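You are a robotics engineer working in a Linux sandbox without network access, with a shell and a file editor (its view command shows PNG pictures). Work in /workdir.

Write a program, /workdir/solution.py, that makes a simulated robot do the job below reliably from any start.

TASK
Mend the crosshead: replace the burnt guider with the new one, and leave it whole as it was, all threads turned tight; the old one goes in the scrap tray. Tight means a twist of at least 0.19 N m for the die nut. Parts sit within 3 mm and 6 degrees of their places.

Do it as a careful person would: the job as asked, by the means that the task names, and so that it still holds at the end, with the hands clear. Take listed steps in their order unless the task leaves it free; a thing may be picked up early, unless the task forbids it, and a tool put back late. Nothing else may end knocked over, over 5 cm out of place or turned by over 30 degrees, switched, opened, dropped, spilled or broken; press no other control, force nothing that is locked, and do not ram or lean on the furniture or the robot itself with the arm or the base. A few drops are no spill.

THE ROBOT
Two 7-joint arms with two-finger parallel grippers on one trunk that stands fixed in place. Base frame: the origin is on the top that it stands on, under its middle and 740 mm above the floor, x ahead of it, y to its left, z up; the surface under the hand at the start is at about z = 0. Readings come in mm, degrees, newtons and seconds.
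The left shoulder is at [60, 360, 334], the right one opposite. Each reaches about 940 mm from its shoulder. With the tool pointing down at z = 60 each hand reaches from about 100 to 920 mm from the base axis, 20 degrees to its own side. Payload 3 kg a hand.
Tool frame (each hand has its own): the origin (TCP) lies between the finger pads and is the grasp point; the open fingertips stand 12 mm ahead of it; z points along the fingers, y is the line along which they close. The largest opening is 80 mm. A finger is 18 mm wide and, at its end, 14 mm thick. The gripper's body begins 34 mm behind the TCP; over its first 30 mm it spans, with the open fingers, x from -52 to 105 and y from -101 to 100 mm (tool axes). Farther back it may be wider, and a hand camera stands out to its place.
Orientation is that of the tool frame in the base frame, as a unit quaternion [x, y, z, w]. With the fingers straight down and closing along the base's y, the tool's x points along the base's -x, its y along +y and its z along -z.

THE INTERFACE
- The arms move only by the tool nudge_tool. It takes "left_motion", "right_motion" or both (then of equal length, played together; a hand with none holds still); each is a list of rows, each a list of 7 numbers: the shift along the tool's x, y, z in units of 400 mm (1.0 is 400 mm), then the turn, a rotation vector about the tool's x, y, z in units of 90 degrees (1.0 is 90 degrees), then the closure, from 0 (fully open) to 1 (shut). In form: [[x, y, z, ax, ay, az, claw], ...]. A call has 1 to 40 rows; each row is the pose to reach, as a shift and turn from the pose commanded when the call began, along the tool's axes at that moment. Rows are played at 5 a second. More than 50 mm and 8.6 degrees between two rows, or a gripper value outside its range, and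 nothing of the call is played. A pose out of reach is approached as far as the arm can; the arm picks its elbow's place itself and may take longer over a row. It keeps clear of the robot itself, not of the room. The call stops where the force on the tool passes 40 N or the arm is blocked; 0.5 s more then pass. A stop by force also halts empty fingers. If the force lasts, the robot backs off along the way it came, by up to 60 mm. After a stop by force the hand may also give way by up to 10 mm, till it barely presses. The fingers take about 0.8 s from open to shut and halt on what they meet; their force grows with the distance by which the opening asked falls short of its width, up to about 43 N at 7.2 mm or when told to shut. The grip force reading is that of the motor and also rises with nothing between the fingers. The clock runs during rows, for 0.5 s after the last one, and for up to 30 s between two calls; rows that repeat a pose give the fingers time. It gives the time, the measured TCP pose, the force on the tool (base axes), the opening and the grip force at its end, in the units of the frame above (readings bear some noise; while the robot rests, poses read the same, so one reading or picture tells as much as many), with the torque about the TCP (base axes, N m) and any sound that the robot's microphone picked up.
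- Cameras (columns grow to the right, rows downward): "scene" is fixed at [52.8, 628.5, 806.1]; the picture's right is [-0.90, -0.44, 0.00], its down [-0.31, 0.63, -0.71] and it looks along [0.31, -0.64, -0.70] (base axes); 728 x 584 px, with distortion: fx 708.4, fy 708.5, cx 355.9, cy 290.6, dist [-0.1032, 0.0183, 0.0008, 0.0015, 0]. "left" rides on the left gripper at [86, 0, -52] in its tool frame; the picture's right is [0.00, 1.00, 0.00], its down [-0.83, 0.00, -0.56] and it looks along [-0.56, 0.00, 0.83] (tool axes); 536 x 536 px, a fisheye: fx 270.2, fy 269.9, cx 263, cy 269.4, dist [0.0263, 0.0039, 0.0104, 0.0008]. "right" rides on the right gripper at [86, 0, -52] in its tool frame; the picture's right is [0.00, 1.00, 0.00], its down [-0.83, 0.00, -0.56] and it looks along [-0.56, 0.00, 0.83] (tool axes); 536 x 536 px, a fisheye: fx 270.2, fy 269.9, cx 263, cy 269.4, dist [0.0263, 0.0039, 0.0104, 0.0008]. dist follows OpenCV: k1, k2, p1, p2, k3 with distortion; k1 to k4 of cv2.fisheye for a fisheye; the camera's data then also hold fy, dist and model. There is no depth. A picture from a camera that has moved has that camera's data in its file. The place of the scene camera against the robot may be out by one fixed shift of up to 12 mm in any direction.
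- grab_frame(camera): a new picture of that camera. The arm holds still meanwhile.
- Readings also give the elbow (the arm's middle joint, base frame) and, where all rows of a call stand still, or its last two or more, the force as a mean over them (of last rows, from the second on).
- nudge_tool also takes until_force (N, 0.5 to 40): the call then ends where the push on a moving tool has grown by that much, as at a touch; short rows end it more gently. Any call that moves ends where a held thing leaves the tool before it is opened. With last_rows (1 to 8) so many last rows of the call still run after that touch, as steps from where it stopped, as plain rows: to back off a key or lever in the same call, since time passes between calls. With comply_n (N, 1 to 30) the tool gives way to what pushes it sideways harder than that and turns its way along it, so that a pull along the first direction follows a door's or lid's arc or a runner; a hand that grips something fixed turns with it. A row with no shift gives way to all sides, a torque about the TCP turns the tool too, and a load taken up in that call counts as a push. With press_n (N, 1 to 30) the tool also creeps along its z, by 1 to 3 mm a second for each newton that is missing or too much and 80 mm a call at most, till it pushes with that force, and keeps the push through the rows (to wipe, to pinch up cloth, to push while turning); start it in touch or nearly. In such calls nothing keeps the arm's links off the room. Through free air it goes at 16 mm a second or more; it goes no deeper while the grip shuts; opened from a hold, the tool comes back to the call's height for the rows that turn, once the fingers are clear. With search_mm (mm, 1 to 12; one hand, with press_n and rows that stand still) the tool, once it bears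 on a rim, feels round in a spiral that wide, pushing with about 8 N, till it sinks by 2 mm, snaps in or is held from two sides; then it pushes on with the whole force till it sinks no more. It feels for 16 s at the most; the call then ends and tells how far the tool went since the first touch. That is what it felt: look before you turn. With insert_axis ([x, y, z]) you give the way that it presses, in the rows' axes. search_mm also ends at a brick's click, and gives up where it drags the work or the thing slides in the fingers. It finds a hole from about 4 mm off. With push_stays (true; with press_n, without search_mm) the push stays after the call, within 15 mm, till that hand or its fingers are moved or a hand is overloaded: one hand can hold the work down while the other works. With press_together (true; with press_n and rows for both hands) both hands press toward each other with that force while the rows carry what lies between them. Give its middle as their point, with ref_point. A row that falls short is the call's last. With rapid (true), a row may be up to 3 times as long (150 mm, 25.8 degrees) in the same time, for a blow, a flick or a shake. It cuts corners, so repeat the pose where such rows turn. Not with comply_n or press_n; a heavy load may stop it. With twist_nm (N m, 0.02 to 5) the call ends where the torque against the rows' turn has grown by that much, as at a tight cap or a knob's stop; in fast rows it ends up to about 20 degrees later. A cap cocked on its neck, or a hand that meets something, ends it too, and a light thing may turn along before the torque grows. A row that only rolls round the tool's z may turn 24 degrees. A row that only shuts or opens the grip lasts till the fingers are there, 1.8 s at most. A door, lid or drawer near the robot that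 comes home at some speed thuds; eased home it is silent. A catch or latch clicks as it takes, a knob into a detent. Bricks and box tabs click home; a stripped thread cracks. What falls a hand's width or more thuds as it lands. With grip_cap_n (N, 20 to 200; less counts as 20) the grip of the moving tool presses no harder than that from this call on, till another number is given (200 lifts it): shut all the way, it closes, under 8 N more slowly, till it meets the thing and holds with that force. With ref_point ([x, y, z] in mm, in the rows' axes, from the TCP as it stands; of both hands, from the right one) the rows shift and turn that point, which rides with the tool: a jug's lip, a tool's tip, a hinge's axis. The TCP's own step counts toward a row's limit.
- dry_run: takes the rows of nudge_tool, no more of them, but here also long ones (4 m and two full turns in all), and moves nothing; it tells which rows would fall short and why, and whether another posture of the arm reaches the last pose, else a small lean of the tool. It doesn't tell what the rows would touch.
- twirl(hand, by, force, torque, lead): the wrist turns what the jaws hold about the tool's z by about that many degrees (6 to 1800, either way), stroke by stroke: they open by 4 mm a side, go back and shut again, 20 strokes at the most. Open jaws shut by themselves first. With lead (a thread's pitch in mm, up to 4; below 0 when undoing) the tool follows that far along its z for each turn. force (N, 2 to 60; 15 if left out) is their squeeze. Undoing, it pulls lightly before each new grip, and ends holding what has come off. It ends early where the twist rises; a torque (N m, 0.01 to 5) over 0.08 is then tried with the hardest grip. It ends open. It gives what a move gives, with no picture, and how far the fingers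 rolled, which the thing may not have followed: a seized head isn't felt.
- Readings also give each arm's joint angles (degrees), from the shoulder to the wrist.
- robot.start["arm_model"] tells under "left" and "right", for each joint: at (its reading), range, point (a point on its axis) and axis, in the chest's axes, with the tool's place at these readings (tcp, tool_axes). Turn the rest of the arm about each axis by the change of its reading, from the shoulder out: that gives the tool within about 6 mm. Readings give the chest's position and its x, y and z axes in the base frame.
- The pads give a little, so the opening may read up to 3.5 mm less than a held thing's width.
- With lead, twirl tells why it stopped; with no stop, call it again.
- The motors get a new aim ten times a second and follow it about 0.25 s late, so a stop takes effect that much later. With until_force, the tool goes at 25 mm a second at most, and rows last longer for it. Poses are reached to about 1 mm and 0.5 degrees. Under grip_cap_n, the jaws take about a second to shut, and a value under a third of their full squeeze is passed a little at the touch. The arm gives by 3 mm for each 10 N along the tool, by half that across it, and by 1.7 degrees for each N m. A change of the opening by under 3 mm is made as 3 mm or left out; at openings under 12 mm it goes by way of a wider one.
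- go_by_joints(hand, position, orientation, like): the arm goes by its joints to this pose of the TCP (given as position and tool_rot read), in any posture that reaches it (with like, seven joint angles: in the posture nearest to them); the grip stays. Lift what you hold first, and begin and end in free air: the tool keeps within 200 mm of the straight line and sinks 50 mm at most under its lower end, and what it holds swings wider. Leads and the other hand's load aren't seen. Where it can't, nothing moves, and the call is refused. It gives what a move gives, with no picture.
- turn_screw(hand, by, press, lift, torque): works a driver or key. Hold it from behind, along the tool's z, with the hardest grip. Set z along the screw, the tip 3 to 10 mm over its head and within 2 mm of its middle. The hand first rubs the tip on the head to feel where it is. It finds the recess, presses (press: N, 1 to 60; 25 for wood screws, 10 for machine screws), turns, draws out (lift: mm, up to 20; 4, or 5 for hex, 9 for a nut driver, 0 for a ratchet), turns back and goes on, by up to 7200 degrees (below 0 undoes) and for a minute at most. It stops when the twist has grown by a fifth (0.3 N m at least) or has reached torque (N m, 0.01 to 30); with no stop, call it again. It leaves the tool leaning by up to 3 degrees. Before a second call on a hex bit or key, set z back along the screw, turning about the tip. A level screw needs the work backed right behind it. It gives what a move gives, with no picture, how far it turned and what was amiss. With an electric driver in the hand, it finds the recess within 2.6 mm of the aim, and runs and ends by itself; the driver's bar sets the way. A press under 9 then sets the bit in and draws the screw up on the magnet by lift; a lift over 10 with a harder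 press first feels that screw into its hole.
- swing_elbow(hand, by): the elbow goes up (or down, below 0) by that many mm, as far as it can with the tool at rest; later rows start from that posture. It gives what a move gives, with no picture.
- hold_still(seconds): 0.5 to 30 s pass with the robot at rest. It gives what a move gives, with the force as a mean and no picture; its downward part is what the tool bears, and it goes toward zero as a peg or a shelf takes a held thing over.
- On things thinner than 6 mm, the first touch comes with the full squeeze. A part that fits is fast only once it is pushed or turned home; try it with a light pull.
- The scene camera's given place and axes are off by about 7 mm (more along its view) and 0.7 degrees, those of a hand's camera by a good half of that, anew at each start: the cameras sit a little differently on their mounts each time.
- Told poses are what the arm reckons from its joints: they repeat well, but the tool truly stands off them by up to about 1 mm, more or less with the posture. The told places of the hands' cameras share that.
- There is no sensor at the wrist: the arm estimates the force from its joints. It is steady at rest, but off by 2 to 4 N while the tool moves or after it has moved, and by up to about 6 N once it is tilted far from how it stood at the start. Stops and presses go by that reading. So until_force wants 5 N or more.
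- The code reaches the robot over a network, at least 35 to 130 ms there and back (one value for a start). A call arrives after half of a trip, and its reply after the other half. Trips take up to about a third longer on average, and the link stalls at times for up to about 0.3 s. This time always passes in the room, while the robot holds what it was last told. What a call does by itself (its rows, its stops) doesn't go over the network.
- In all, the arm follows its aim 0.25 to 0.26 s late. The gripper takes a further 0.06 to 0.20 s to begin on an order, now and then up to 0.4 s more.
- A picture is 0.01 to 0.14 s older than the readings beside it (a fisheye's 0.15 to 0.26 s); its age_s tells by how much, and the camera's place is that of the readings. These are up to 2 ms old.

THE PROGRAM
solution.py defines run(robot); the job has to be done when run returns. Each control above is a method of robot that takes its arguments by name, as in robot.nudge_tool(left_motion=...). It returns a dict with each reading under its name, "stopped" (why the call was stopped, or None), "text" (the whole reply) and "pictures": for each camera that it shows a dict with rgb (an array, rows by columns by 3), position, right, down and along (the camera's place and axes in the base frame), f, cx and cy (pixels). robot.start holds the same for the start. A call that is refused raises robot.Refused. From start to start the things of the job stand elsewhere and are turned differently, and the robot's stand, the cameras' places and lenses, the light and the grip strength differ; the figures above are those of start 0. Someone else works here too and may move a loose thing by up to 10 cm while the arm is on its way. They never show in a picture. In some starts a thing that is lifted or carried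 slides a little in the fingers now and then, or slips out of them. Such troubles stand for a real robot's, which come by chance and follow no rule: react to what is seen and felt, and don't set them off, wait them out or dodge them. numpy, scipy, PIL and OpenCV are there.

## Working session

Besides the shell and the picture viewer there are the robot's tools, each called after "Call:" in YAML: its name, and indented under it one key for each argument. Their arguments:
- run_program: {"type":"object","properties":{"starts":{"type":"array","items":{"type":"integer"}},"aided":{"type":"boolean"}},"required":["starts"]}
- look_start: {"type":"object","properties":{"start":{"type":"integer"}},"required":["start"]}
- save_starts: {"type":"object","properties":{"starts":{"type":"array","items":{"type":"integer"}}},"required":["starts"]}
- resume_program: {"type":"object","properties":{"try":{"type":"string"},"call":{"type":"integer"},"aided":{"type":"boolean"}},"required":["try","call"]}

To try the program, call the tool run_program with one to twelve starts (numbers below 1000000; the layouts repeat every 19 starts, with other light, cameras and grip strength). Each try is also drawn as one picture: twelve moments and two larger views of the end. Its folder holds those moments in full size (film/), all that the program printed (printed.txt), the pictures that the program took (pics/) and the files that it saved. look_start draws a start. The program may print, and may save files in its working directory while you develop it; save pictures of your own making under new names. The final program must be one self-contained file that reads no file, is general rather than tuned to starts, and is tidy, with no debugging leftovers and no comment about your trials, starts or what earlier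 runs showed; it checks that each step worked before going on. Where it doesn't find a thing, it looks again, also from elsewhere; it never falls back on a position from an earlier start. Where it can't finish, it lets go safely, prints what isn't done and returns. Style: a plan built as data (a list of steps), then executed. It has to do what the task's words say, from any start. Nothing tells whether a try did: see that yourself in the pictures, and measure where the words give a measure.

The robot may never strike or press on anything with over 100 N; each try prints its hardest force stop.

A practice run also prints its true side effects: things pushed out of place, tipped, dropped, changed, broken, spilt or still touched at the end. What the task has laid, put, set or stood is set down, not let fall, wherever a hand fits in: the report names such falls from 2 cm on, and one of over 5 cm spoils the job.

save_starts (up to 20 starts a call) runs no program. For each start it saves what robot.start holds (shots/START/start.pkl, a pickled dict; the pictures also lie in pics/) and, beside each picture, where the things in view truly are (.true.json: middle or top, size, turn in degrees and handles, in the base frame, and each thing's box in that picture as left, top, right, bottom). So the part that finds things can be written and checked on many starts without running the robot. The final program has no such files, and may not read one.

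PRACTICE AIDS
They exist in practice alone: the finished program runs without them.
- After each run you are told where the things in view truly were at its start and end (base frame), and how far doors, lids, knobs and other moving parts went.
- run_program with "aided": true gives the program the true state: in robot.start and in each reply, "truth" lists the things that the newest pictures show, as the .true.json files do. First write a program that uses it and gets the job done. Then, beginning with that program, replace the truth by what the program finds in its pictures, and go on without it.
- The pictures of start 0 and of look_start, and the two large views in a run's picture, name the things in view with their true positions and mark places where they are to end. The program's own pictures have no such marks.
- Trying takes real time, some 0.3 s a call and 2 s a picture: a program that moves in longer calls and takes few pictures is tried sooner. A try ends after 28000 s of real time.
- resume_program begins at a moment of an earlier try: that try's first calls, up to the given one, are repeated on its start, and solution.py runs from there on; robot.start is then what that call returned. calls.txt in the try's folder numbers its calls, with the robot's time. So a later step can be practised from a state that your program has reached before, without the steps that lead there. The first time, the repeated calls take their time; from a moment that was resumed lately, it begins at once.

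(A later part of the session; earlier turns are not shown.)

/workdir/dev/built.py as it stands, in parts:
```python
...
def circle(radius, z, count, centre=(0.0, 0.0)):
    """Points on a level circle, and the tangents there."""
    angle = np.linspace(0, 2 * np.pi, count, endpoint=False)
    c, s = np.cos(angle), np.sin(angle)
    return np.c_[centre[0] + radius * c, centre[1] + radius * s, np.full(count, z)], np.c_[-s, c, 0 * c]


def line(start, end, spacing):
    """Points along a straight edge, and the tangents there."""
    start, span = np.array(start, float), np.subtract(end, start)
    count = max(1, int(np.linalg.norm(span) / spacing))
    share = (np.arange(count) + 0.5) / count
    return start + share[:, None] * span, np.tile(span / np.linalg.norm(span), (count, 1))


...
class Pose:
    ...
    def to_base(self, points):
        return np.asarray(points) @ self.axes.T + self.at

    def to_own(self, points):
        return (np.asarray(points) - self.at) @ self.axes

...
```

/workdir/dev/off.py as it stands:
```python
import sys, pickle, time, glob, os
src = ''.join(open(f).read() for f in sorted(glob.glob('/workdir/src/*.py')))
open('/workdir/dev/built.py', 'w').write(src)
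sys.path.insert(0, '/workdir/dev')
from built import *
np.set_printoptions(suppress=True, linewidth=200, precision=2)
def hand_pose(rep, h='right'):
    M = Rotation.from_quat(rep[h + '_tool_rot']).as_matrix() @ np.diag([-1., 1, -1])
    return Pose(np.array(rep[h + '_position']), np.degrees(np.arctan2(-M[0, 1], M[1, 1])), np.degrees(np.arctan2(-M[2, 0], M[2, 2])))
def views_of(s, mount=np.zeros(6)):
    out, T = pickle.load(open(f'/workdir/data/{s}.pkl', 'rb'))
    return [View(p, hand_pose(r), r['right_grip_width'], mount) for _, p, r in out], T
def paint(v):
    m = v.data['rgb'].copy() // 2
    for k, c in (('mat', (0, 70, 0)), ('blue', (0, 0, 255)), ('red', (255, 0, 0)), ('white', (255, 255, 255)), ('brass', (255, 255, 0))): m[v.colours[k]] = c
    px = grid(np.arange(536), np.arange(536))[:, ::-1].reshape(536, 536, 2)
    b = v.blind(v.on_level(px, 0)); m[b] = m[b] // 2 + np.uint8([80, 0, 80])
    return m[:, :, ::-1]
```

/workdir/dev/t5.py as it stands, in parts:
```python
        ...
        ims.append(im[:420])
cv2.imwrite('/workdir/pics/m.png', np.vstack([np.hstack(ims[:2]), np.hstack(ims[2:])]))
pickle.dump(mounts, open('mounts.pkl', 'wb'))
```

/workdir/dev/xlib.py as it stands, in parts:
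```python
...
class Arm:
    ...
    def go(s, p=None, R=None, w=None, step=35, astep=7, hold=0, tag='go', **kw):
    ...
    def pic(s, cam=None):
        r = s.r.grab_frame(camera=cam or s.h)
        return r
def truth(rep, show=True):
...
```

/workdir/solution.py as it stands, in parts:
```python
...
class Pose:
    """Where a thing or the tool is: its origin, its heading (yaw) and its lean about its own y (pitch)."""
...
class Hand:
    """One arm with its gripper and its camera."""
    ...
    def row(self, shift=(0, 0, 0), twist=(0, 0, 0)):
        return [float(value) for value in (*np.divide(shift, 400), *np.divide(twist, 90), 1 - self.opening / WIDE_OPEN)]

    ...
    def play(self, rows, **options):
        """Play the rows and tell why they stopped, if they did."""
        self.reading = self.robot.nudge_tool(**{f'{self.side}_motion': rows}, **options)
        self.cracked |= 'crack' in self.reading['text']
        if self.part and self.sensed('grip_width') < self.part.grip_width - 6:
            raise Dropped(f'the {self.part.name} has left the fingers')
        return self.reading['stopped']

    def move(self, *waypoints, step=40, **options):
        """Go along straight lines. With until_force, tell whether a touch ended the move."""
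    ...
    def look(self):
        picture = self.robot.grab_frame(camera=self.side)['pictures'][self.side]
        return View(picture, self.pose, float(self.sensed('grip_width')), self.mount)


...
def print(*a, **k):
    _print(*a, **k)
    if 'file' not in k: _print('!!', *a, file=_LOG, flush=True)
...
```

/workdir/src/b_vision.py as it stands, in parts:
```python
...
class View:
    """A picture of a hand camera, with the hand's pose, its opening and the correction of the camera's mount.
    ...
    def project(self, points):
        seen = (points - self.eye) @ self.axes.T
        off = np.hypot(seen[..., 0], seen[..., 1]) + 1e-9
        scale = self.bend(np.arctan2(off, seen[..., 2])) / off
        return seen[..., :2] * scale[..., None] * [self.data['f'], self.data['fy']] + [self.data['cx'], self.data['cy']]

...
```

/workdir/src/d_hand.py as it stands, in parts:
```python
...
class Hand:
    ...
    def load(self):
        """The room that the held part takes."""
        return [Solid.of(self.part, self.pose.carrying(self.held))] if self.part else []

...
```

```bash
cd /workdir && for s in 38 47 53; do echo "== $s"; sed -n '/step 6/,$p' runs/013_start$s/log.txt | grep -E "choose|placing|dry|find_part" | cut -c1-170 | tail -6; done; echo; sed -n '/step 3/,/step 4/p' runs/013_start39/log.txt | cut -c1-260
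```

```text
== 38
    choose_grasp  new guider P([218.3 125.8   0. ] y0 p0.0) -> G(P([218.3 125.8  30. ] y165 p25.0) o46 held P([ 12.7   0.  -27.2] y0 p-25.0))
    find_part  new guider   -> P([218.2 126.4   0. ] y0 p0.0) 0.57
    placing  [304.5 148.8  74. ] -> None
== 47
    choose_grasp  new guider P([344.5  70.6   0. ] y0 p0.0) -> G(P([344.5  70.6  30. ] y135 p15.0) o46 held P([  7.8   0.  -29. ] y0 p-15.0))
    find_part  new guider   -> P([344.2  72.4   0. ] y0 p0.0) 0.69
    placing  [256.1 200.   74. ] -> None
== 53
  #118 dry: right hand would fall short: row 1, 2 (row 1: joint 4 at its end (1 is at the shoulder); s
  #119 dry: right hand would fall short: row 2, 3 (row 2: joint 4 at its end (1 is at the shoulder); s
  #120 dry: right hand would fall short: row 1, 2 (row 1: joint 4 at its end (1 is at the shoulder); s
    choose_grasp  new guider P([ 145.7 -115.4    0. ] y0 p0.0) -> G(P([ 145.7 -115.4   30. ] y75 p15.0) o46 held P([  7.8   0.  -29. ] y0 p-15.0))
    find_part  new guider   -> P([ 146.1 -115.3   -0. ] y0 p0.0) 0.74
    placing  [254.8   0.7  74. ] -> None

==== step 3 take off the die nut (after call 47, t 87.6)
>> take  die nut
    choose_grasp  die nut P([205.3 149.7  87. ] y-0 p0.0) -> G(P([205.3 149.7 137. ] y120 p0.0) o80 held P([  0.   0. -50.] y0 p-0.0))
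  #49 r t91.8 n15  p[205.5, 149.7, 191.4] y120 p-0.3 F[0.2, 0.2, 0.3] Mz0.03 w79.9 f0.1 q7 -37.2  
  #50 picture 7
       fit sight_head Fit([ 0.5 -0.4] m0.74)
    sight_head   -> P([205.8 149.3   0. ] y-0 p0.0)
  #51 r t93.0 n2  p[205.6, 149.6, 191.3] y120 p0.1 F[0.2, 0.2, -0.1] Mz-0.01 w79.9 f0.1 q7 -36.9  
  #52 r t96.0 n3 {'until_force': 8} p[205.4, 149.3, 136.8] y120 p0.1 F[0.5, -0.1, -1.0] Mz0.16 w79.9 f0.2 q7 -30.8  
  #53 r t97.7 n1 {'grip_cap_n': 200} p[205.5, 149.4, 137.0] y120 p-0.2 F[0.6, -0.5, -0.9] Mz0.06 w51.6 f39.0 q7 -30.9  
  #54 r t99.9 n9  p[205.2, 149.4, 211.8] y120 p-0.1 F[-0.4, -0.8, -0.5] Mz-0.18 w5.7 f0.1 q7 -39.2 stopped in row 9 (right hand): the held thing left the tool; the commanded pose is now the measured one 
!! Trying again: the die nut has left the fingers.
>> recover  the die nut has left the fingers
  #55 r t101.1 n1  p[205.7, 149.3, 211.9] y120 p-0.1 F[-0.5, -1.2, -0.2] Mz-0.18 w40.0 f0.1 q7 -39.3  
  #56 r t102.1 n2  p[205.0, 149.5, 220.5] y120 p-0.1 F[0.0, -1.3, -0.3] Mz0.02 w40.0 f0.1 q7 -40.1  
  #57 r t103.1 n2  p[205.5, 149.6, 204.3] y119 p-0.0 F[0.9, -0.9, 0.6] Mz0.03 w40.0 f0.0 q7 -37.4  
  #58 picture 8
       fit sight_head Fit([ 0.4 -0.1] m0.69)
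    sight_head   -> P([205.7 149.6   0. ] y-0 p0.0)
       fit height_on_head Fit([-0.2  0.1 -0.3] m0.76)
       fit height_on_head Fit([-0.2  0.1 -0.3] m0.76)
       fit height_on_head Fit([-0.2  0.1  5.3] m0.47)
    height_on_head  die nut  -> -0.26
>> take  die nut
    choose_grasp  die nut P([205.3 149.7  87. ] y-0 p0.0) -> G(P([205.3 149.7 137. ] y120 p0.0) o80 held P([  0.   0. -50.] y0 p-0.0))
  #60 r t104.8 n2  p[205.2, 149.7, 190.9] y120 p-0.1 F[0.1, 0.2, 1.0] Mz0.18 w79.9 f0.1 q7 -36.9  
  #61 picture 9
       fit sight_head Fit([ 0.6 -0.2] m0.77)
    sight_head   -> P([205.9 149.5   0. ] y-0 p0.0)
  #62 r t106.0 n2  p[206.5, 149.8, 191.0] y120 p-0.1 F[0.2, -0.2, 0.8] Mz0.23 w79.9 f0.1 q7 -37.0  
  #63 r t109.0 n3 {'until_force': 8} p[205.5, 149.2, 137.3] y120 p-0.1 F[-0.6, -1.2, 0.3] Mz0.14 w79.9 f0.0 q7 -30.9  
  #64 r t110.7 n1 {'grip_cap_n': 200} p[205.9, 149.2, 137.3] y120 p0.2 F[2.1, -0.9, 0.0] Mz0.09 w51.8 f39.3 q7 -30.8  
  #65 r t112.4 n8  p[206.3, 148.5, 164.9] y120 p-0.0 F[0.5, -0.8, -0.5] Mz-0.15 w51.3 f38.5 q7 -33.9 stopped in row 6 (right hand): the force on the tool passed its limit at 40 N (the readings are from after the stop); the commande 
!! Trying again: the arm was stopped: stopped in row 6 (right hand): the force on the tool passed its limit at 40 N (the readings are from after the stop); the commanded pose is now the measured one.
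>> recover  the arm was stopped: stopped in row 6 (right hand): the force on the tool passed its limit at 40 N (the readings are from after the stop); the commanded pose is now the measured one
>> take  die nut
    placing  [220. 300.   0.] -> None
    placing  [280. 320.   0.] -> P([280. 320.  50.] y90 p0.0)
  #67 r t113.6 n13  p[207.1, 147.3, 168.8] y120 p0.1 F[-0.3, -1.3, -0.2] Mz-0.19 w51.3 f38.4 q7 -34.6 stopped in row 2 (right hand): the force on the tool passed its limit at 45 N (the readings are from after the stop); the commande 
!! Trying again: the arm was stopped: stopped in row 2 (right hand): the force on the tool passed its limit at 45 N (the readings are from after the stop); the commanded pose is now the measured one.
>> recover  the arm was stopped: stopped in row 2 (right hand): the force on the tool passed its limit at 45 N (the readings are from after the stop); the commanded pose is now the measured one
>> take  die nut
    placing  [220. 300.   0.] -> None
    placing  [280. 320.   0.] -> P([280. 320.  50.] y90 p0.0)
  #69 r t115.1 n13  p[207.6, 147.5, 172.7] y120 p0.2 F[0.4, -1.6, -0.8] Mz-0.03 w0.0 f19.7 q7 -32.7 stopped in row 2 (right hand): the force on the tool passed its limit at 40 N (the readings are from after the stop); the commande 
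!! Trying again: the die nut has left the fingers.
>> recover  the die nut has left the fingers
  #70 r t116.3 n1  p[207.6, 147.5, 172.6] y120 p0.2 F[0.1, -1.4, -0.7] Mz-0.02 w40.0 f0.1 q7 -32.7  
  #71 r t117.5 n3  p[207.5, 146.9, 219.6] y120 p0.2 F[-0.8, -1.2, -0.8] Mz-0.03 w40.0 f0.1 q7 -38.8  
  #72 r t118.5 n2  p[205.4, 149.9, 205.4] y119 p-0.0 F[-0.4, -0.5, -0.8] Mz0.19 w40.0 f0.1 q7 -36.3  
  #73 picture 10
       fit sight_head Fit([ 0.4 -0.2] m0.65)
    sight_head   -> P([205.7 149.5   0. ] y-0 p0.0)
       fit height_on_head Fit([-0.2  0.1 -0.5] m0.77)
       fit height_on_head Fit([-0.2  0.1 -0.5] m0.76)
       fit height_on_head Fit([-0.2  0.1  6.5] m0.49)
    height_on_head  die nut  -> -0.47
>> take  die nut
    choose_grasp  die nut P([205.3 149.7  87. ] y-0 p0.0) -> G(P([205.3 149.7 137. ] y120 p0.0) o80 held P([  0.   0. -50.] y0 p-0.0))
  #75 r t120.3 n2  p[205.2, 150.1, 191.1] y120 p0.2 F[0.7, -0.2, -0.2] Mz0.04 w79.9 f0.0 q7 -34.4  
  #76 picture 11
       fit sight_head Fit([ 0.4 -0.1] m0.78)
    sight_head   -> P([205.7 149.6   0. ] y-0 p0.0)
  #77 r t121.5 n2  p[205.7, 149.7, 190.9] y120 p-0.2 F[0.5, -0.6, -0.1] Mz0.1 w79.9 f0.0 q7 -35.3  
  #78 r t124.5 n3 {'until_force': 8} p[206.0, 149.6, 136.7] y120 p-0.2 F[-0.5, -0.9, 0.8] Mz0.05 w79.9 f0.1 q7 -28.9  
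  #79 r t126.2 n1 {'grip_cap_n': 200} p[206.0, 149.3, 136.7] y120 p0.0 F[-0.6, -0.8, 0.1] Mz0.01 w51.8 f38.7 q7 -28.5  
  #80 r t128.6 n9  p[205.7, 149.6, 212.1] y120 p-0.0 F[0.0, -1.2, -3.9] Mz-0.19 w51.8 f39.1 q7 -37.8  
      T die nut [205, 150, 198] y7 t0
    placing  [220. 300.   0.] -> None
    placing  [280. 320.   0.] -> P([280. 320.  50.] y90 p0.0)
  #82 r t131.2 n9  p[280.9, 319.5, 135.3] y90 p0.2 F[-0.2, -1.1, -3.2] Mz-0.19 w51.8 f38.7 q7 -2.3  
      T die nut [280, 320, 121] y-22 t0
  #83 picture 12
       fit sight_load Fit([ 0.4  0.1  0.8 -0.9] m0.74)
    sight_load   -> None
    is_bare   [280. 320.   0.] -> True
  #84 r t132.8 n4  p[279.3, 319.6, 74.4] y90 p0.7 F[0.1, 0.3, -4.0] Mz-0.04 w51.8 f38.4 q7 -0.8  
      T die nut [279, 320, 60] y-23 t1
  #85 r t134.8 n2 {'until_force': 6} p[280.3, 319.4, 50.3] y90 p0.8 F[0.7, -2.3, -2.1] Mz0.08 w51.8 f39.6 q7 -1.2 stopped in row 2 (right hand): the force on the tool changed by as much as was asked; the commanded pose now lies on the row's lin 
      T die nut [280, 320, 36] y-22 t1
  #86 r t135.8 n1  p[280.3, 319.5, 50.5] y90 p0.8 F[0.9, -1.6, 0.8] Mz0.07 w65.9 f0.0 q7 -1.2  
  #87 r t137.1 n3  p[279.7, 319.4, 98.1] y90 p0.8 F[-0.2, -1.3, 0.2] Mz-0.19 w65.9 f0.0 q7 -2.0  
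==== step 4 take off the carrier with the die and the ring (after call 87, t 137.1)
```

```bash
cd /workdir && grep -n -B8 -A6 "passed its limit" runs/013_start44/log.txt | cut -c1-230; echo; grep -B22 -A22 "does not go down" runs/013_start41/log.txt | cut -c1-330 | head -48; for s in 38 41 44 45 47 48 49 50 53 54 55; do sed -n '/step 3/,/step 4/p' runs/013_start$s/log.txt | grep -A1 grip_cap | cut -c1-130; done
```

```text
115-    choose_grasp  burnt guider P([254.3  99.5  74. ] y0 p0.0) -> G(P([254.3  99.5 104. ] y120 p0.0) o46 held P([  0.   0. -30.] y0 p0.0))
116-  #77 r t137.6 n13  p[254.9, 99.5, 155.7] y120 p0.0 F[0.5, 0.4, -1.5] Mz0.09 w45.8 f0.1 q7 -39.9  
117-  #78 picture 11
118-      T burnt guider [255, 100, 99] y-90 t0
119-       fit sight_head Fit([0.1 0.2] m0.65)
120-    sight_head   -> P([254.4  99.7   0. ] y0 p0.0)
121-  #79 r t138.8 n2  p[254.3, 100.2, 156.4] y120 p0.1 F[1.4, 0.3, -1.6] Mz0.1 w45.8 f0.1 q7 -40.0  
122-  #80 r t141.8 n3 {'until_force': 8} p[253.7, 99.7, 103.6] y120 p0.1 F[0.2, -0.8, -1.4] Mz0.29 w45.8 f0.0 q7 -32.5  
123:  #81 r t142.9 n1 {'grip_cap_n': 200} p[254.2, 99.7, 103.8] y120 p0.1 F[1.2, -2.1, -1.8] Mz0.15 w25.6 f0.1 q7 -32.3 stopped in row 1 (right hand): the force on the tool passed its limit at 40 N (the readings are from after the
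124-  #82 r t144.2 n1  p[254.4, 99.7, 103.9] y120 p0.1 F[1.7, -2.2, -1.6] Mz0.15 w17.0 f36.2 q7 -32.3  
125-  #83 r t146.0 n6  p[254.3, 99.8, 134.7] y120 p0.1 F[0.3, 0.0, -3.4] Mz-0.1 w17.0 f35.8 q7 -36.8  
126-      T burnt guider [255, 100, 129] y-90 t0
127-    placing  [359.2 -44.2   4. ] -> P([359.2 -44.2  34. ] y90 p-0.0)
128-  #85 r t148.0 n6  p[359.2, -44.7, 145.1] y90 p-0.0 F[1.4, 1.9, -0.9] Mz0.05 w17.0 f35.8 q7 -42.0  
129-      T burnt guider [359, -45, 140] y-120 t1

  #109 picture 17
    find_part  die pack   -> P([379.8 -59.7   0. ] y105 p0.0) 0.74
  #110 r t180.9 n2  p[379.5, -59.5, 97.0] y105 p0.2 F[-0.2, 1.2, 1.4] Mz-0.04 w66.0 f0.1 q7 -88.7  
  #111 r t184.3 n3 {'until_force': 8} p[379.9, -59.4, 30.5] y105 p0.2 F[-0.5, 1.1, 3.3] Mz0.09 w66.0 f0.0 q7 -101.5  
  #112 r t186.0 n1 {'grip_cap_n': 200} p[380.1, -59.4, 30.6] y105 p0.2 F[1.2, 1.6, 3.3] Mz0.15 w37.7 f35.9 q7 -101.5  
  #113 r t187.6 n5  p[380.1, -60.5, 116.5] y105 p-0.2 F[-0.3, 2.4, -3.8] Mz-0.12 w37.7 f35.6 q7 -83.9  
      T die carrier [380, -61, 104] y-90 t0; crosshead die [381, -61, 131] y-90 t0; pressure ring [380, -61, 139] y-90 t0
    placing  [254.1  49.2  85. ] -> P([254.1  49.2 115.5] y105 p0.0)
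  #115 r t190.1 n9  p[253.7, 50.1, 168.9] y105 p0.1 F[0.9, 0.2, -2.6] Mz-0.06 w37.7 f35.8 q7 -58.4  
      T die carrier [254, 50, 156] y-90 t1; crosshead die [254, 50, 183] y-90 t1; pressure ring [254, 49, 192] y-89 t1
  #116 picture 18
       fit sight_load Fit([-1.7  0.3  2.3 -1.9] m0.68)
    sight_load   -> None
       fit sight_head Fit([0.5 0.3] m0.77)
    sight_head   -> P([254.5  49.5   0. ] y-0 p0.0)
  #117 r t191.2 n2  p[255.2, 50.6, 160.1] y105 p2.0 F[-0.1, 1.4, -1.5] Mz0.24 w37.7 f36.2 q7 -58.0  
      T die carrier [256, 50, 148] y-90 t2; crosshead die [255, 51, 175] y-90 t2; pressure ring [255, 50, 183] y-89 t2
  #118 r t193.9 n3 {'until_force': 7} p[254.7, 51.1, 115.7] y105 p1.8 F[-1.7, 2.5, -1.7] Mz0.02 w37.7 f36.6 q7 -65.0 stopped in row 3 (right hand): the force on the tool changed by as much as was asked; the commanded pose now lies on the row's lin 
      T die carrier [255, 50, 103] y-89 t0; crosshead die [255, 50, 130] y-89 t0; pressure ring [255, 50, 139] y-89 t0
  #119 r t210.9 n2 {'press_n': 10, 'search_mm': 3} p[254.2, 50.2, 115.5] y103 p1.4 F[5.5, 2.5, 3.0] Mz0.0 w37.7 f36.5 q7 -63.7  ['the right tool went since the first touch: [-0.4, -0.8, -0.1]']
  #120 r t212.5 n5  p[251.8, 49.8, 163.8] y104 p1.4 F[1.8, -1.8, -3.6] Mz-0.07 w37.7 f35.7 q7 -56.1  
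      T die carrier [252, 49, 150] y-90 t1; crosshead die [252, 49, 177] y-90 t1; pressure ring [252, 49, 186] y-90 t1
!! Trying again: the die pack does not go down on its seat.
>> recover  the die pack does not go down on its seat
>> take  die pack
    placing  [254.1  49.2  85. ] -> P([253.9  50.8 113.1] y105 p1.9)
  #122 r t214.4 n6  p[254.1, 50.9, 166.5] y105 p1.9 F[0.5, 1.3, -2.0] Mz0.09 w37.7 f35.5 q7 -56.5  
      T die carrier [255, 50, 153] y-89 t1; crosshead die [254, 50, 180] y-89 t1; pressure ring [254, 50, 188] y-88 t1
  #123 picture 19
       fit sight_load Fit([ 2.4  0.4 -3.   0.2] m0.60)
    sight_load   -> None
       fit sight_head Fit([0.3 0.2] m0.74)
    sight_head   -> P([254.4  49.4   0. ] y-0 p0.0)
  #124 r t215.5 n2  p[256.0, 49.2, 162.9] y105 p1.6 F[1.1, 2.1, -1.7] Mz0.08 w37.7 f36.0 q7 -57.0  
      T die carrier [256, 48, 149] y-89 t1; crosshead die [256, 48, 176] y-89 t1; pressure ring [255, 48, 185] y-88 t1
  #125 r t218.3 n3 {'until_force': 7} p[254.7, 49.9, 116.9] y105 p1.5 F[-0.9, 1.6, -0.1] Mz0.18 w37.7 f35.7 q7 -63.9 stopped in row 3 (right hand): the force on the tool changed by as much as was asked; the commanded pose now lies on the row's lin 
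      T die carrier [255, 49, 103] y-89 t1; crosshead die [255, 49, 130] y-88 t1; pressure ring [254, 49, 139] y-88 t1
  #126 r t219.3 n1  p[254.7, 49.9, 116.9] y105 p1.5 F[-1.1, 0.4, 3.1] Mz0.17 w51.7 f0.1 q7 -63.9  
  #127 r t220.6 n4  p[254.9, 49.8, 174.0] y105 p1.4 F[0.3, 1.1, 1.2] Mz-0.11 w51.7 f0.0 q7 -54.7  
  #128 picture 20
       fit sight_head Fit([ 0.5 -0.2] m0.79)
    sight_head   -> P([254.6  49.    0. ] y-0 p0.0)
       fit height_on_head Fit([-0.1  0.1  0.6] m0.64)
       fit height_on_head Fit([-0.   0.3  0.6] m0.66)
       fit height_on_head Fit([0.1 0.1 9.1] m0.35)
    height_on_head  die pack  -> 0.57
  #53 r t95.2 n1 {'grip_cap_n': 200} p[304.7, 148.2, 136.6] y105 p0.4 F[1.0, 2.9, -0.4] Mz0.04 w51.8 f23.5 q7 -26.9  
  #54 r t97.6 n9  p[304.8, 147.6, 212.9] y105 p-0.1 F[0.7, -0.6, -4.3] Mz-0.04 w51.8 f24.2 q7 -32.6  
  #53 r t100.5 n1 {'grip_cap_n': 200} p[255.0, 49.9, 137.3] y105 p0.0 F[0.6, 1.8, 3.3] Mz0.28 w52.0 f35.8 q7 -23.7  
  #54 r t102.7 n8  p[254.4, 49.4, 212.1] y105 p0.2 F[-0.4, 2.3, -3.7] Mz-0.13 w52.0 f35.6 q7 -53.9  
  #53 r t100.8 n1 {'grip_cap_n': 200} p[254.7, 100.0, 137.0] y120 p0.4 F[2.5, 0.0, 0.4] Mz0.14 w51.8 f35.5 q7 -35.9  
  #54 r t103.2 n9  p[255.3, 100.0, 212.8] y120 p0.5 F[2.4, -0.5, -6.7] Mz-0.05 w51.8 f36.0 q7 -49.3  
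  #53 r t97.7 n1 {'grip_cap_n': 200} p[205.1, 150.2, 136.6] y120 p-0.2 F[-2.2, -0.9, 1.1] Mz-0.06 w51.7 f33.5 q7 -29.8  
  #54 r t100.0 n9  p[205.5, 149.9, 212.5] y120 p-0.2 F[0.3, 0.8, -4.1] Mz-0.18 w51.7 f33.9 q7 -38.8  
  #53 r t100.7 n1 {'grip_cap_n': 200} p[255.5, 199.4, 136.4] y120 p-0.4 F[-2.3, -2.5, 2.6] Mz-0.03 w51.8 f25.2 q7 -34.9  
  #54 r t103.1 n9  p[256.6, 200.0, 212.3] y120 p-0.3 F[-0.9, -0.2, -3.7] Mz-0.04 w51.7 f25.0 q7 -39.4  
  #53 r t97.0 n1 {'grip_cap_n': 200} p[304.4, 149.8, 136.7] y105 p-0.3 F[-0.1, 0.9, 1.1] Mz0.06 w51.7 f44.7 q7 -26.5  
  #54 r t99.3 n9  p[305.0, 149.5, 212.4] y105 p-0.3 F[-2.7, 1.0, -3.5] Mz-0.09 w51.7 f44.6 q7 -32.6  
  #53 r t94.2 n1 {'grip_cap_n': 200} p[305.3, 99.9, 136.8] y105 p0.3 F[-1.3, 1.5, 1.2] Mz0.09 w51.8 f43.6 q7 -28.9  
  #54 r t96.5 n9  p[305.5, 99.4, 212.4] y105 p0.3 F[-0.4, 1.5, -5.5] Mz-0.01 w51.8 f43.6 q7 -37.7  
  #53 r t101.6 n1 {'grip_cap_n': 200} p[254.1, 201.3, 136.7] y120 p0.1 F[0.4, -3.7, 1.8] Mz0.0 w51.8 f24.5 q7 -34.8  
  #54 r t104.1 n9  p[254.3, 201.1, 212.4] y120 p-0.2 F[1.1, -1.1, -3.8] Mz-0.03 w51.5 f25.1 q7 -39.1  
  #53 r t104.2 n1 {'grip_cap_n': 200} p[255.1, 0.5, 137.3] y105 p-0.5 F[-0.1, 2.0, 0.8] Mz0.17 w51.8 f34.8 q7 -82.6  
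  #54 r t106.4 n8  p[255.0, 0.6, 212.3] y105 p-0.3 F[0.7, 0.1, -5.1] Mz-0.09 w51.8 f34.6 q7 -78.6  
  #53 r t97.6 n1 {'grip_cap_n': 200} p[255.4, 49.6, 136.6] y105 p0.3 F[1.3, -0.3, 0.9] Mz0.03 w51.8 f35.2 q7 -15.7  
  #54 r t100.0 n9  p[255.2, 48.8, 213.0] y105 p0.4 F[0.7, -0.4, -6.5] Mz-0.09 w51.8 f34.8 q7 -19.3  
  #54 r t99.2 n1 {'grip_cap_n': 200} p[254.8, 199.8, 137.7] y120 p0.1 F[1.5, -1.2, 0.4] Mz0.08 w51.7 f28.3 q7 -34.7  
  #55 r t101.4 n8  p[255.2, 200.0, 211.3] y120 p0.1 F[0.9, -0.9, -6.3] Mz-0.17 w51.7 f27.7 q7 -39.0  
```

```bash
cd /workdir && cat > dev/e10.py <<'EOF'
def tr(r, names=('die carrier', 'crosshead die', 'pressure ring', 'die nut')):
    d = truth(r, False)
    print('   T', '; '.join(f"{n[-5:]} {[int(v) for v in d[n]['centre']]} y{d[n]['yaw']:.0f} t{d[n]['tilt']}" for n in names if n in d))
def run(robot):
    a = Arm(robot, 'right')
    p = a.p
    a.go(p + [0, 0, 15], step=15); tr(a.last)
    for i in range(4):
        a.go(a.p + [0, 0, 30], step=15, until_force=20); tr(a.pic())
        if a.p[2] > 200: break
EOF
cat dev/xlib.py dev/e10.py > solution.py
```

```text
(no output)
```

Call:
resume_program:
  try: "013_start39"
  call: 64
  aided: true

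```text
start 39: the program ran to its end; ended at 117 s after 9 calls; force stops 0; side effects: xh nut is still touched; picture: runs/014_start39/film.png
truly, at the start (base frame, mm): new guider middle [302.0, 85.0, 9.0], turned -82.0 degrees; crosshead die middle [205.0, 150.0, 130.0], turned -90.0 degrees; pressure ring middle [205.0, 150.0, 139.0], turned -90.0 degrees; die nut middle [205.0, 150.0, 115.0], turned -90.0 degrees; scrap top [284.0, -112.0, 4.0], turned -93.0 degrees; leaflet middle [459.0, 51.0, 133.0], turned -88.0 degrees; scrap tray middle [284.0, -112.0, 18.0], turned -93.0 degrees
truly, at the end (base frame, mm): new guider middle [302.0, 85.0, 9.0], turned -82.0 degrees; pressure ring middle [205.0, 150.0, 139.0], turned -90.0 degrees; die nut middle [205.0, 150.0, 123.0], turned 9.0 degrees; scrap top [284.0, -112.0, 4.0], turned -93.0 degrees; leaflet middle [459.0, 51.0, 133.0], turned -88.0 degrees; scrap tray middle [284.0, -112.0, 18.0], turned -93.0 degrees
go t 111.8 p [205.8, 149.4, 153.3] e [  0.1   0.1 119.9] F [0.0, -0.8, 0.5] M [-0.06, -0.19, -0.13] w 53.2 0.1 q7 -32.6 
   T d die [205, 150, 130] y-90 t0;  ring [205, 150, 139] y-90 t0; e nut [205, 150, 123] y8 t0
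go t 113.0 p [205.8, 149.4, 153.8] e [  0.2   0.1 119.9] F [1.1, 0.1, -4.3] M [-0.05, -0.12, 0.09] w 51.6 39.0 q7 -32.7 stopped in row 2 (right hand): the force on the tool changed by as much as 
   T d die [205, 150, 130] y-90 t0;  ring [205, 150, 139] y-90 t0; e nut [205, 150, 123] y9 t0
go t 114.2 p [205.8, 149.3, 153.6] e [ -0.2   0.1 119.9] F [1.0, -0.6, -5.6] M [-0.03, -0.17, 0.18] w 51.6 39.2 q7 -32.3 stopped in row 2 (right hand): the force on the tool changed by as much as 
   T d die [205, 150, 130] y-90 t0;  ring [205, 150, 139] y-90 t0; e nut [205, 150, 123] y9 t0
go t 115.6 p [206.0, 149.1, 153.9] e [  0.3   0.  119.9] F [0.1, -0.2, -4.2] M [-0.14, -0.11, 0.13] w 51.6 38.6 q7 -32.8 stopped in row 2 (right hand): the force on the tool changed by as much as 
   T d die [205, 150, 130] y-90 t0;  ring [205, 150, 139] y-90 t0; e nut [205, 150, 123] y9 t0
go t 116.9 p [206.0, 149.0, 153.8] e [  0.    0.2 119.9] F [0.4, 0.3, -5.6] M [0.04, -0.04, 0.13] w 51.6 38.9 q7 -32.5 stopped in row 2 (right hand): the force on the tool changed by as much as 
   T d die [205, 150, 130] y-90 t0;  ring [205, 150, 139] y-90 t0; e nut [205, 150, 123] y9 t0
```

```bash
cd /workdir && sed -n '/^  #4[3-8] /p' runs/013_start39/log.txt | cut -c1-200; cat > dev/e10.py <<'EOF'
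def tr(r, names=('die nut',)):
    d = truth(r, False)
    print('   T', '; '.join(f"{n[-5:]} {[int(v) for v in d[n]['centre']]} y{d[n]['yaw']:.0f} t{d[n]['tilt']}" for n in names if n in d))
def run(robot):
    a = Arm(robot, 'right')
    tr(a.last)
    for i in range(9):
        a.go(a.p + [0, 0, 4 if i < 5 else 10], step=15, until_force=20); tr(a.last)
EOF
cat dev/xlib.py dev/e10.py > solution.py
```

```text
  #43 r t82.6 n10  p[205.5, 149.6, 136.5] y-130 p-0.1 F[-3.8, -0.8, -1.2] Mz-0.09 w51.8 f39.1 q7 -133.1  
  #44 r t83.7 n2 {'until_force': 12} p[206.5, 149.3, 141.3] y-131 p0.0 F[-0.4, -0.3, -5.2] Mz-0.13 w51.8 f39.0 q7 -133.1  
  #45 r t84.7 n2  p[205.0, 149.7, 136.8] y-130 p0.0 F[-0.2, 0.2, -4.9] Mz-0.01 w51.8 f39.2 q7 -132.9  
  #46 r t86.3 n1  p[205.0, 149.9, 136.6] y-130 p0.1 F[-0.2, 0.1, -0.8] Mz0.08 w79.9 f0.1 q7 -132.8  
  #47 r t87.6 n3  p[205.3, 149.8, 198.2] y-130 p0.1 F[-0.7, -0.6, 0.2] Mz-0.15 w79.9 f0.1 q7 -140.1  
```

Call:
resume_program:
  try: "013_start39"
  call: 53
  aided: true

```text
start 39: the program ran to its end; ended at 105 s after 9 calls; force stops 0; side effects: none; picture: runs/015_start39/film.png
truly, at the start (base frame, mm): new guider middle [302.0, 85.0, 9.0], turned -82.0 degrees; crosshead die middle [205.0, 150.0, 130.0], turned -90.0 degrees; pressure ring middle [205.0, 150.0, 139.0], turned -90.0 degrees; die nut middle [205.0, 150.0, 115.0], turned -90.0 degrees; scrap top [284.0, -112.0, 4.0], turned -93.0 degrees; leaflet middle [459.0, 51.0, 133.0], turned -88.0 degrees; scrap tray middle [284.0, -112.0, 18.0], turned -93.0 degrees
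truly, at the end (base frame, mm): new guider middle [302.0, 85.0, 9.0], turned -82.0 degrees; crosshead die middle [205.0, 150.0, 130.0], turned -90.0 degrees; pressure ring middle [205.0, 150.0, 139.0], turned -90.0 degrees; die nut middle [205.0, 150.0, 123.0], turned 7.0 degrees; scrap top [284.0, -112.0, 4.0], turned -93.0 degrees; leaflet middle [459.0, 51.0, 133.0], turned -88.0 degrees; scrap tray middle [284.0, -112.0, 18.0], turned -93.0 degrees
   T e nut [205, 150, 123] y12 t0
go t 98.5 p [205.3, 149.2, 139.6] e [ -0.   -0.2 119.9] F [0.1, -0.9, -4.8] M [-0.07, -0.02, -0.1] w 51.6 39.5 q7 -31.2 
   T e nut [205, 149, 125] y12 t0
go t 99.3 p [206.6, 148.9, 143.4] e [ -0.   -0.2 119.9] F [0.3, -1.1, -5.0] M [-0.17, -0.06, -0.16] w 51.6 39.1 q7 -31.7 
   T e nut [206, 149, 129] y12 t0
go t 100.1 p [206.1, 148.7, 149.5] e [ -0.   -0.2 119.9] F [-0.6, -0.9, -4.6] M [-0.11, -0.02, -0.26] w 51.6 39.7 q7 -32.4 
   T e nut [205, 149, 135] y12 t0
go t 100.9 p [206.6, 148.5, 153.4] e [ -0.   -0.2 119.9] F [0.3, -1.4, -4.8] M [0.04, -0.01, -0.19] w 51.6 38.8 q7 -32.8 
   T e nut [206, 149, 139] y12 t0
go t 101.7 p [206.2, 148.5, 157.1] e [ -0.   -0.2 119.9] F [-0.1, -1.4, -4.1] M [-0.09, 0.02, -0.07] w 51.6 39.2 q7 -33.3 
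   T e nut [205, 149, 143] y12 t0
go t 102.8 p [205.7, 148.9, 166.9] e [ -0.   -0.2 119.9] F [0.4, -1.2, -4.4] M [0.02, 0.05, -0.1] w 51.6 39.1 q7 -34.3 
   T e nut [205, 149, 152] y12 t0
go t 103.8 p [205.9, 148.6, 177.1] e [  0.   -0.3 119.8] F [0.1, -1.5, -5.1] M [0.07, 0.03, -0.06] w 51.6 39.4 q7 -35.5 
   T e nut [205, 149, 163] y12 t0
go t 104.8 p [205.8, 149.5, 188.1] e [ -0.1  -0.3 119.9] F [0.1, -0.1, 0.3] M [-0.24, -0.12, -0.12] w 54.0 0.0 q7 -36.7 
   T e nut [205, 150, 123] y7 t0
go t 105.4 p [205.6, 148.7, 187.5] e [ -0.1  -0.3 120. ] F [0.0, -0.4, 0.6] M [-0.03, -0.18, 0.07] w 0.0 30.3 q7 -36.8 stopped in row 1 (right hand): the held thing left the tool; the commanded 
   T e nut [205, 150, 123] y7 t0
```

```bash
cd /workdir && cat src/*.py > solution.py && cat >> solution.py <<'EOF'

def run(robot):
    import pickle
    a, b = Hand(robot, 'right'), Hand(robot, 'left')
    b.move(Pose(np.array([380., 330, 400]), -90, -56))
    out = []
    for yaw, op in ((0, 80), (90, 80), (90, 26), (180, 26), (180, 80)):
        a.opening = op
        a.move(Pose(np.array([380., 30 if yaw != 90 else 90, 325]), yaw)); a.play([a.row()] * 3)
        b.reading = a.reading
        v = b.look(); p = a.pose
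        out.append((v.data, (v.hand.at, v.hand.yaw, v.hand.pitch), (p.at, p.yaw, p.pitch), op))
    pickle.dump(out, open('hand.pkl', 'wb'))
EOF
```

```text
(no output)
```

Call:
run_program:
  starts: [5]
  aided: true

```text
start 5: the program ran to its end; ended at 21 s after 16 calls; force stops 0; side effects: none; picture: runs/016_start5/film.png
truly, at the start (base frame, mm): new guider middle [301.0, 36.0, 25.0], turned -127.0 degrees; crosshead die middle [305.0, 150.0, 130.0], turned -90.0 degrees; pressure ring middle [305.0, 150.0, 139.0], turned -90.0 degrees; die nut middle [305.0, 150.0, 115.0], turned -90.0 degrees; scrap top [364.0, -88.0, 4.0], turned -112.0 degrees; leaflet middle [509.0, 241.0, 133.0], turned -81.0 degrees; scrap tray middle [364.0, -88.0, 18.0], turned -112.0 degrees
truly, at the end (base frame, mm): new guider middle [301.0, 36.0, 25.0], turned -127.0 degrees; crosshead die middle [305.0, 150.0, 130.0], turned -90.0 degrees; pressure ring middle [305.0, 150.0, 139.0], turned -90.0 degrees; die nut middle [305.0, 150.0, 115.0], turned -90.0 degrees; scrap top [364.0, -88.0, 4.0], turned -112.0 degrees; scrap tray middle [364.0, -88.0, 18.0], turned -112.0 degrees; leaflet middle [509.0, 241.0, 133.0], turned -81.0 degrees
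```

```bash
cd /workdir && cat > dev/t7.py <<'EOF'
from off import *
out = pickle.load(open('/workdir/runs/016_start5/hand.pkl', 'rb')); ims = []
for k, (pic, h, p, op) in enumerate(out[:4]):
    v = View(pic, Pose(*h), 80, np.zeros(6)); p = Pose(*p)
    # rectify onto the plane through the TCP that faces the camera
    u = np.arange(-140, 140, 0.4); w = np.arange(240, -40, -0.4)
    U, W = np.meshgrid(u, w)
    P = np.stack([U, 0 * U, W], -1) if k in (0, 3) else np.stack([0 * U, U, W], -1)
    im = cv2.remap(pic['rgb'][:, :, ::-1].copy(), v.project(p.to_base(P)).astype(np.float32), None, cv2.INTER_CUBIC)
    for a in range(-140, 141, 20):
        x = int((a + 140) / .4); cv2.line(im, (x, 690), (x, 700), (0, 255, 255)); cv2.putText(im, str(a), (x - 10, 685), 0, .35, (0, 255, 255))
        for z in range(-20, 240, 20): cv2.circle(im, (x, int((240 - z) / .4)), 1, (0, 0, 255), -1)
    for z in range(-20, 240, 20): cv2.putText(im, str(z), (2, int((240 - z) / .4) + 4), 0, .35, (0, 255, 255))
    ims.append(im); print(p.to_own(v.eye))
cv2.imwrite('/workdir/pics/m.png', np.vstack([np.hstack([ims[0], ims[3]]), np.hstack(ims[1:3])]))
EOF
cd dev && python t7.py
```

```text
[ -0.6 390.7  33. ]
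[330.85   1.04  33.47]
[331.24   0.57  31.6 ]
[  -0.32 -390.     31.9 ]
```

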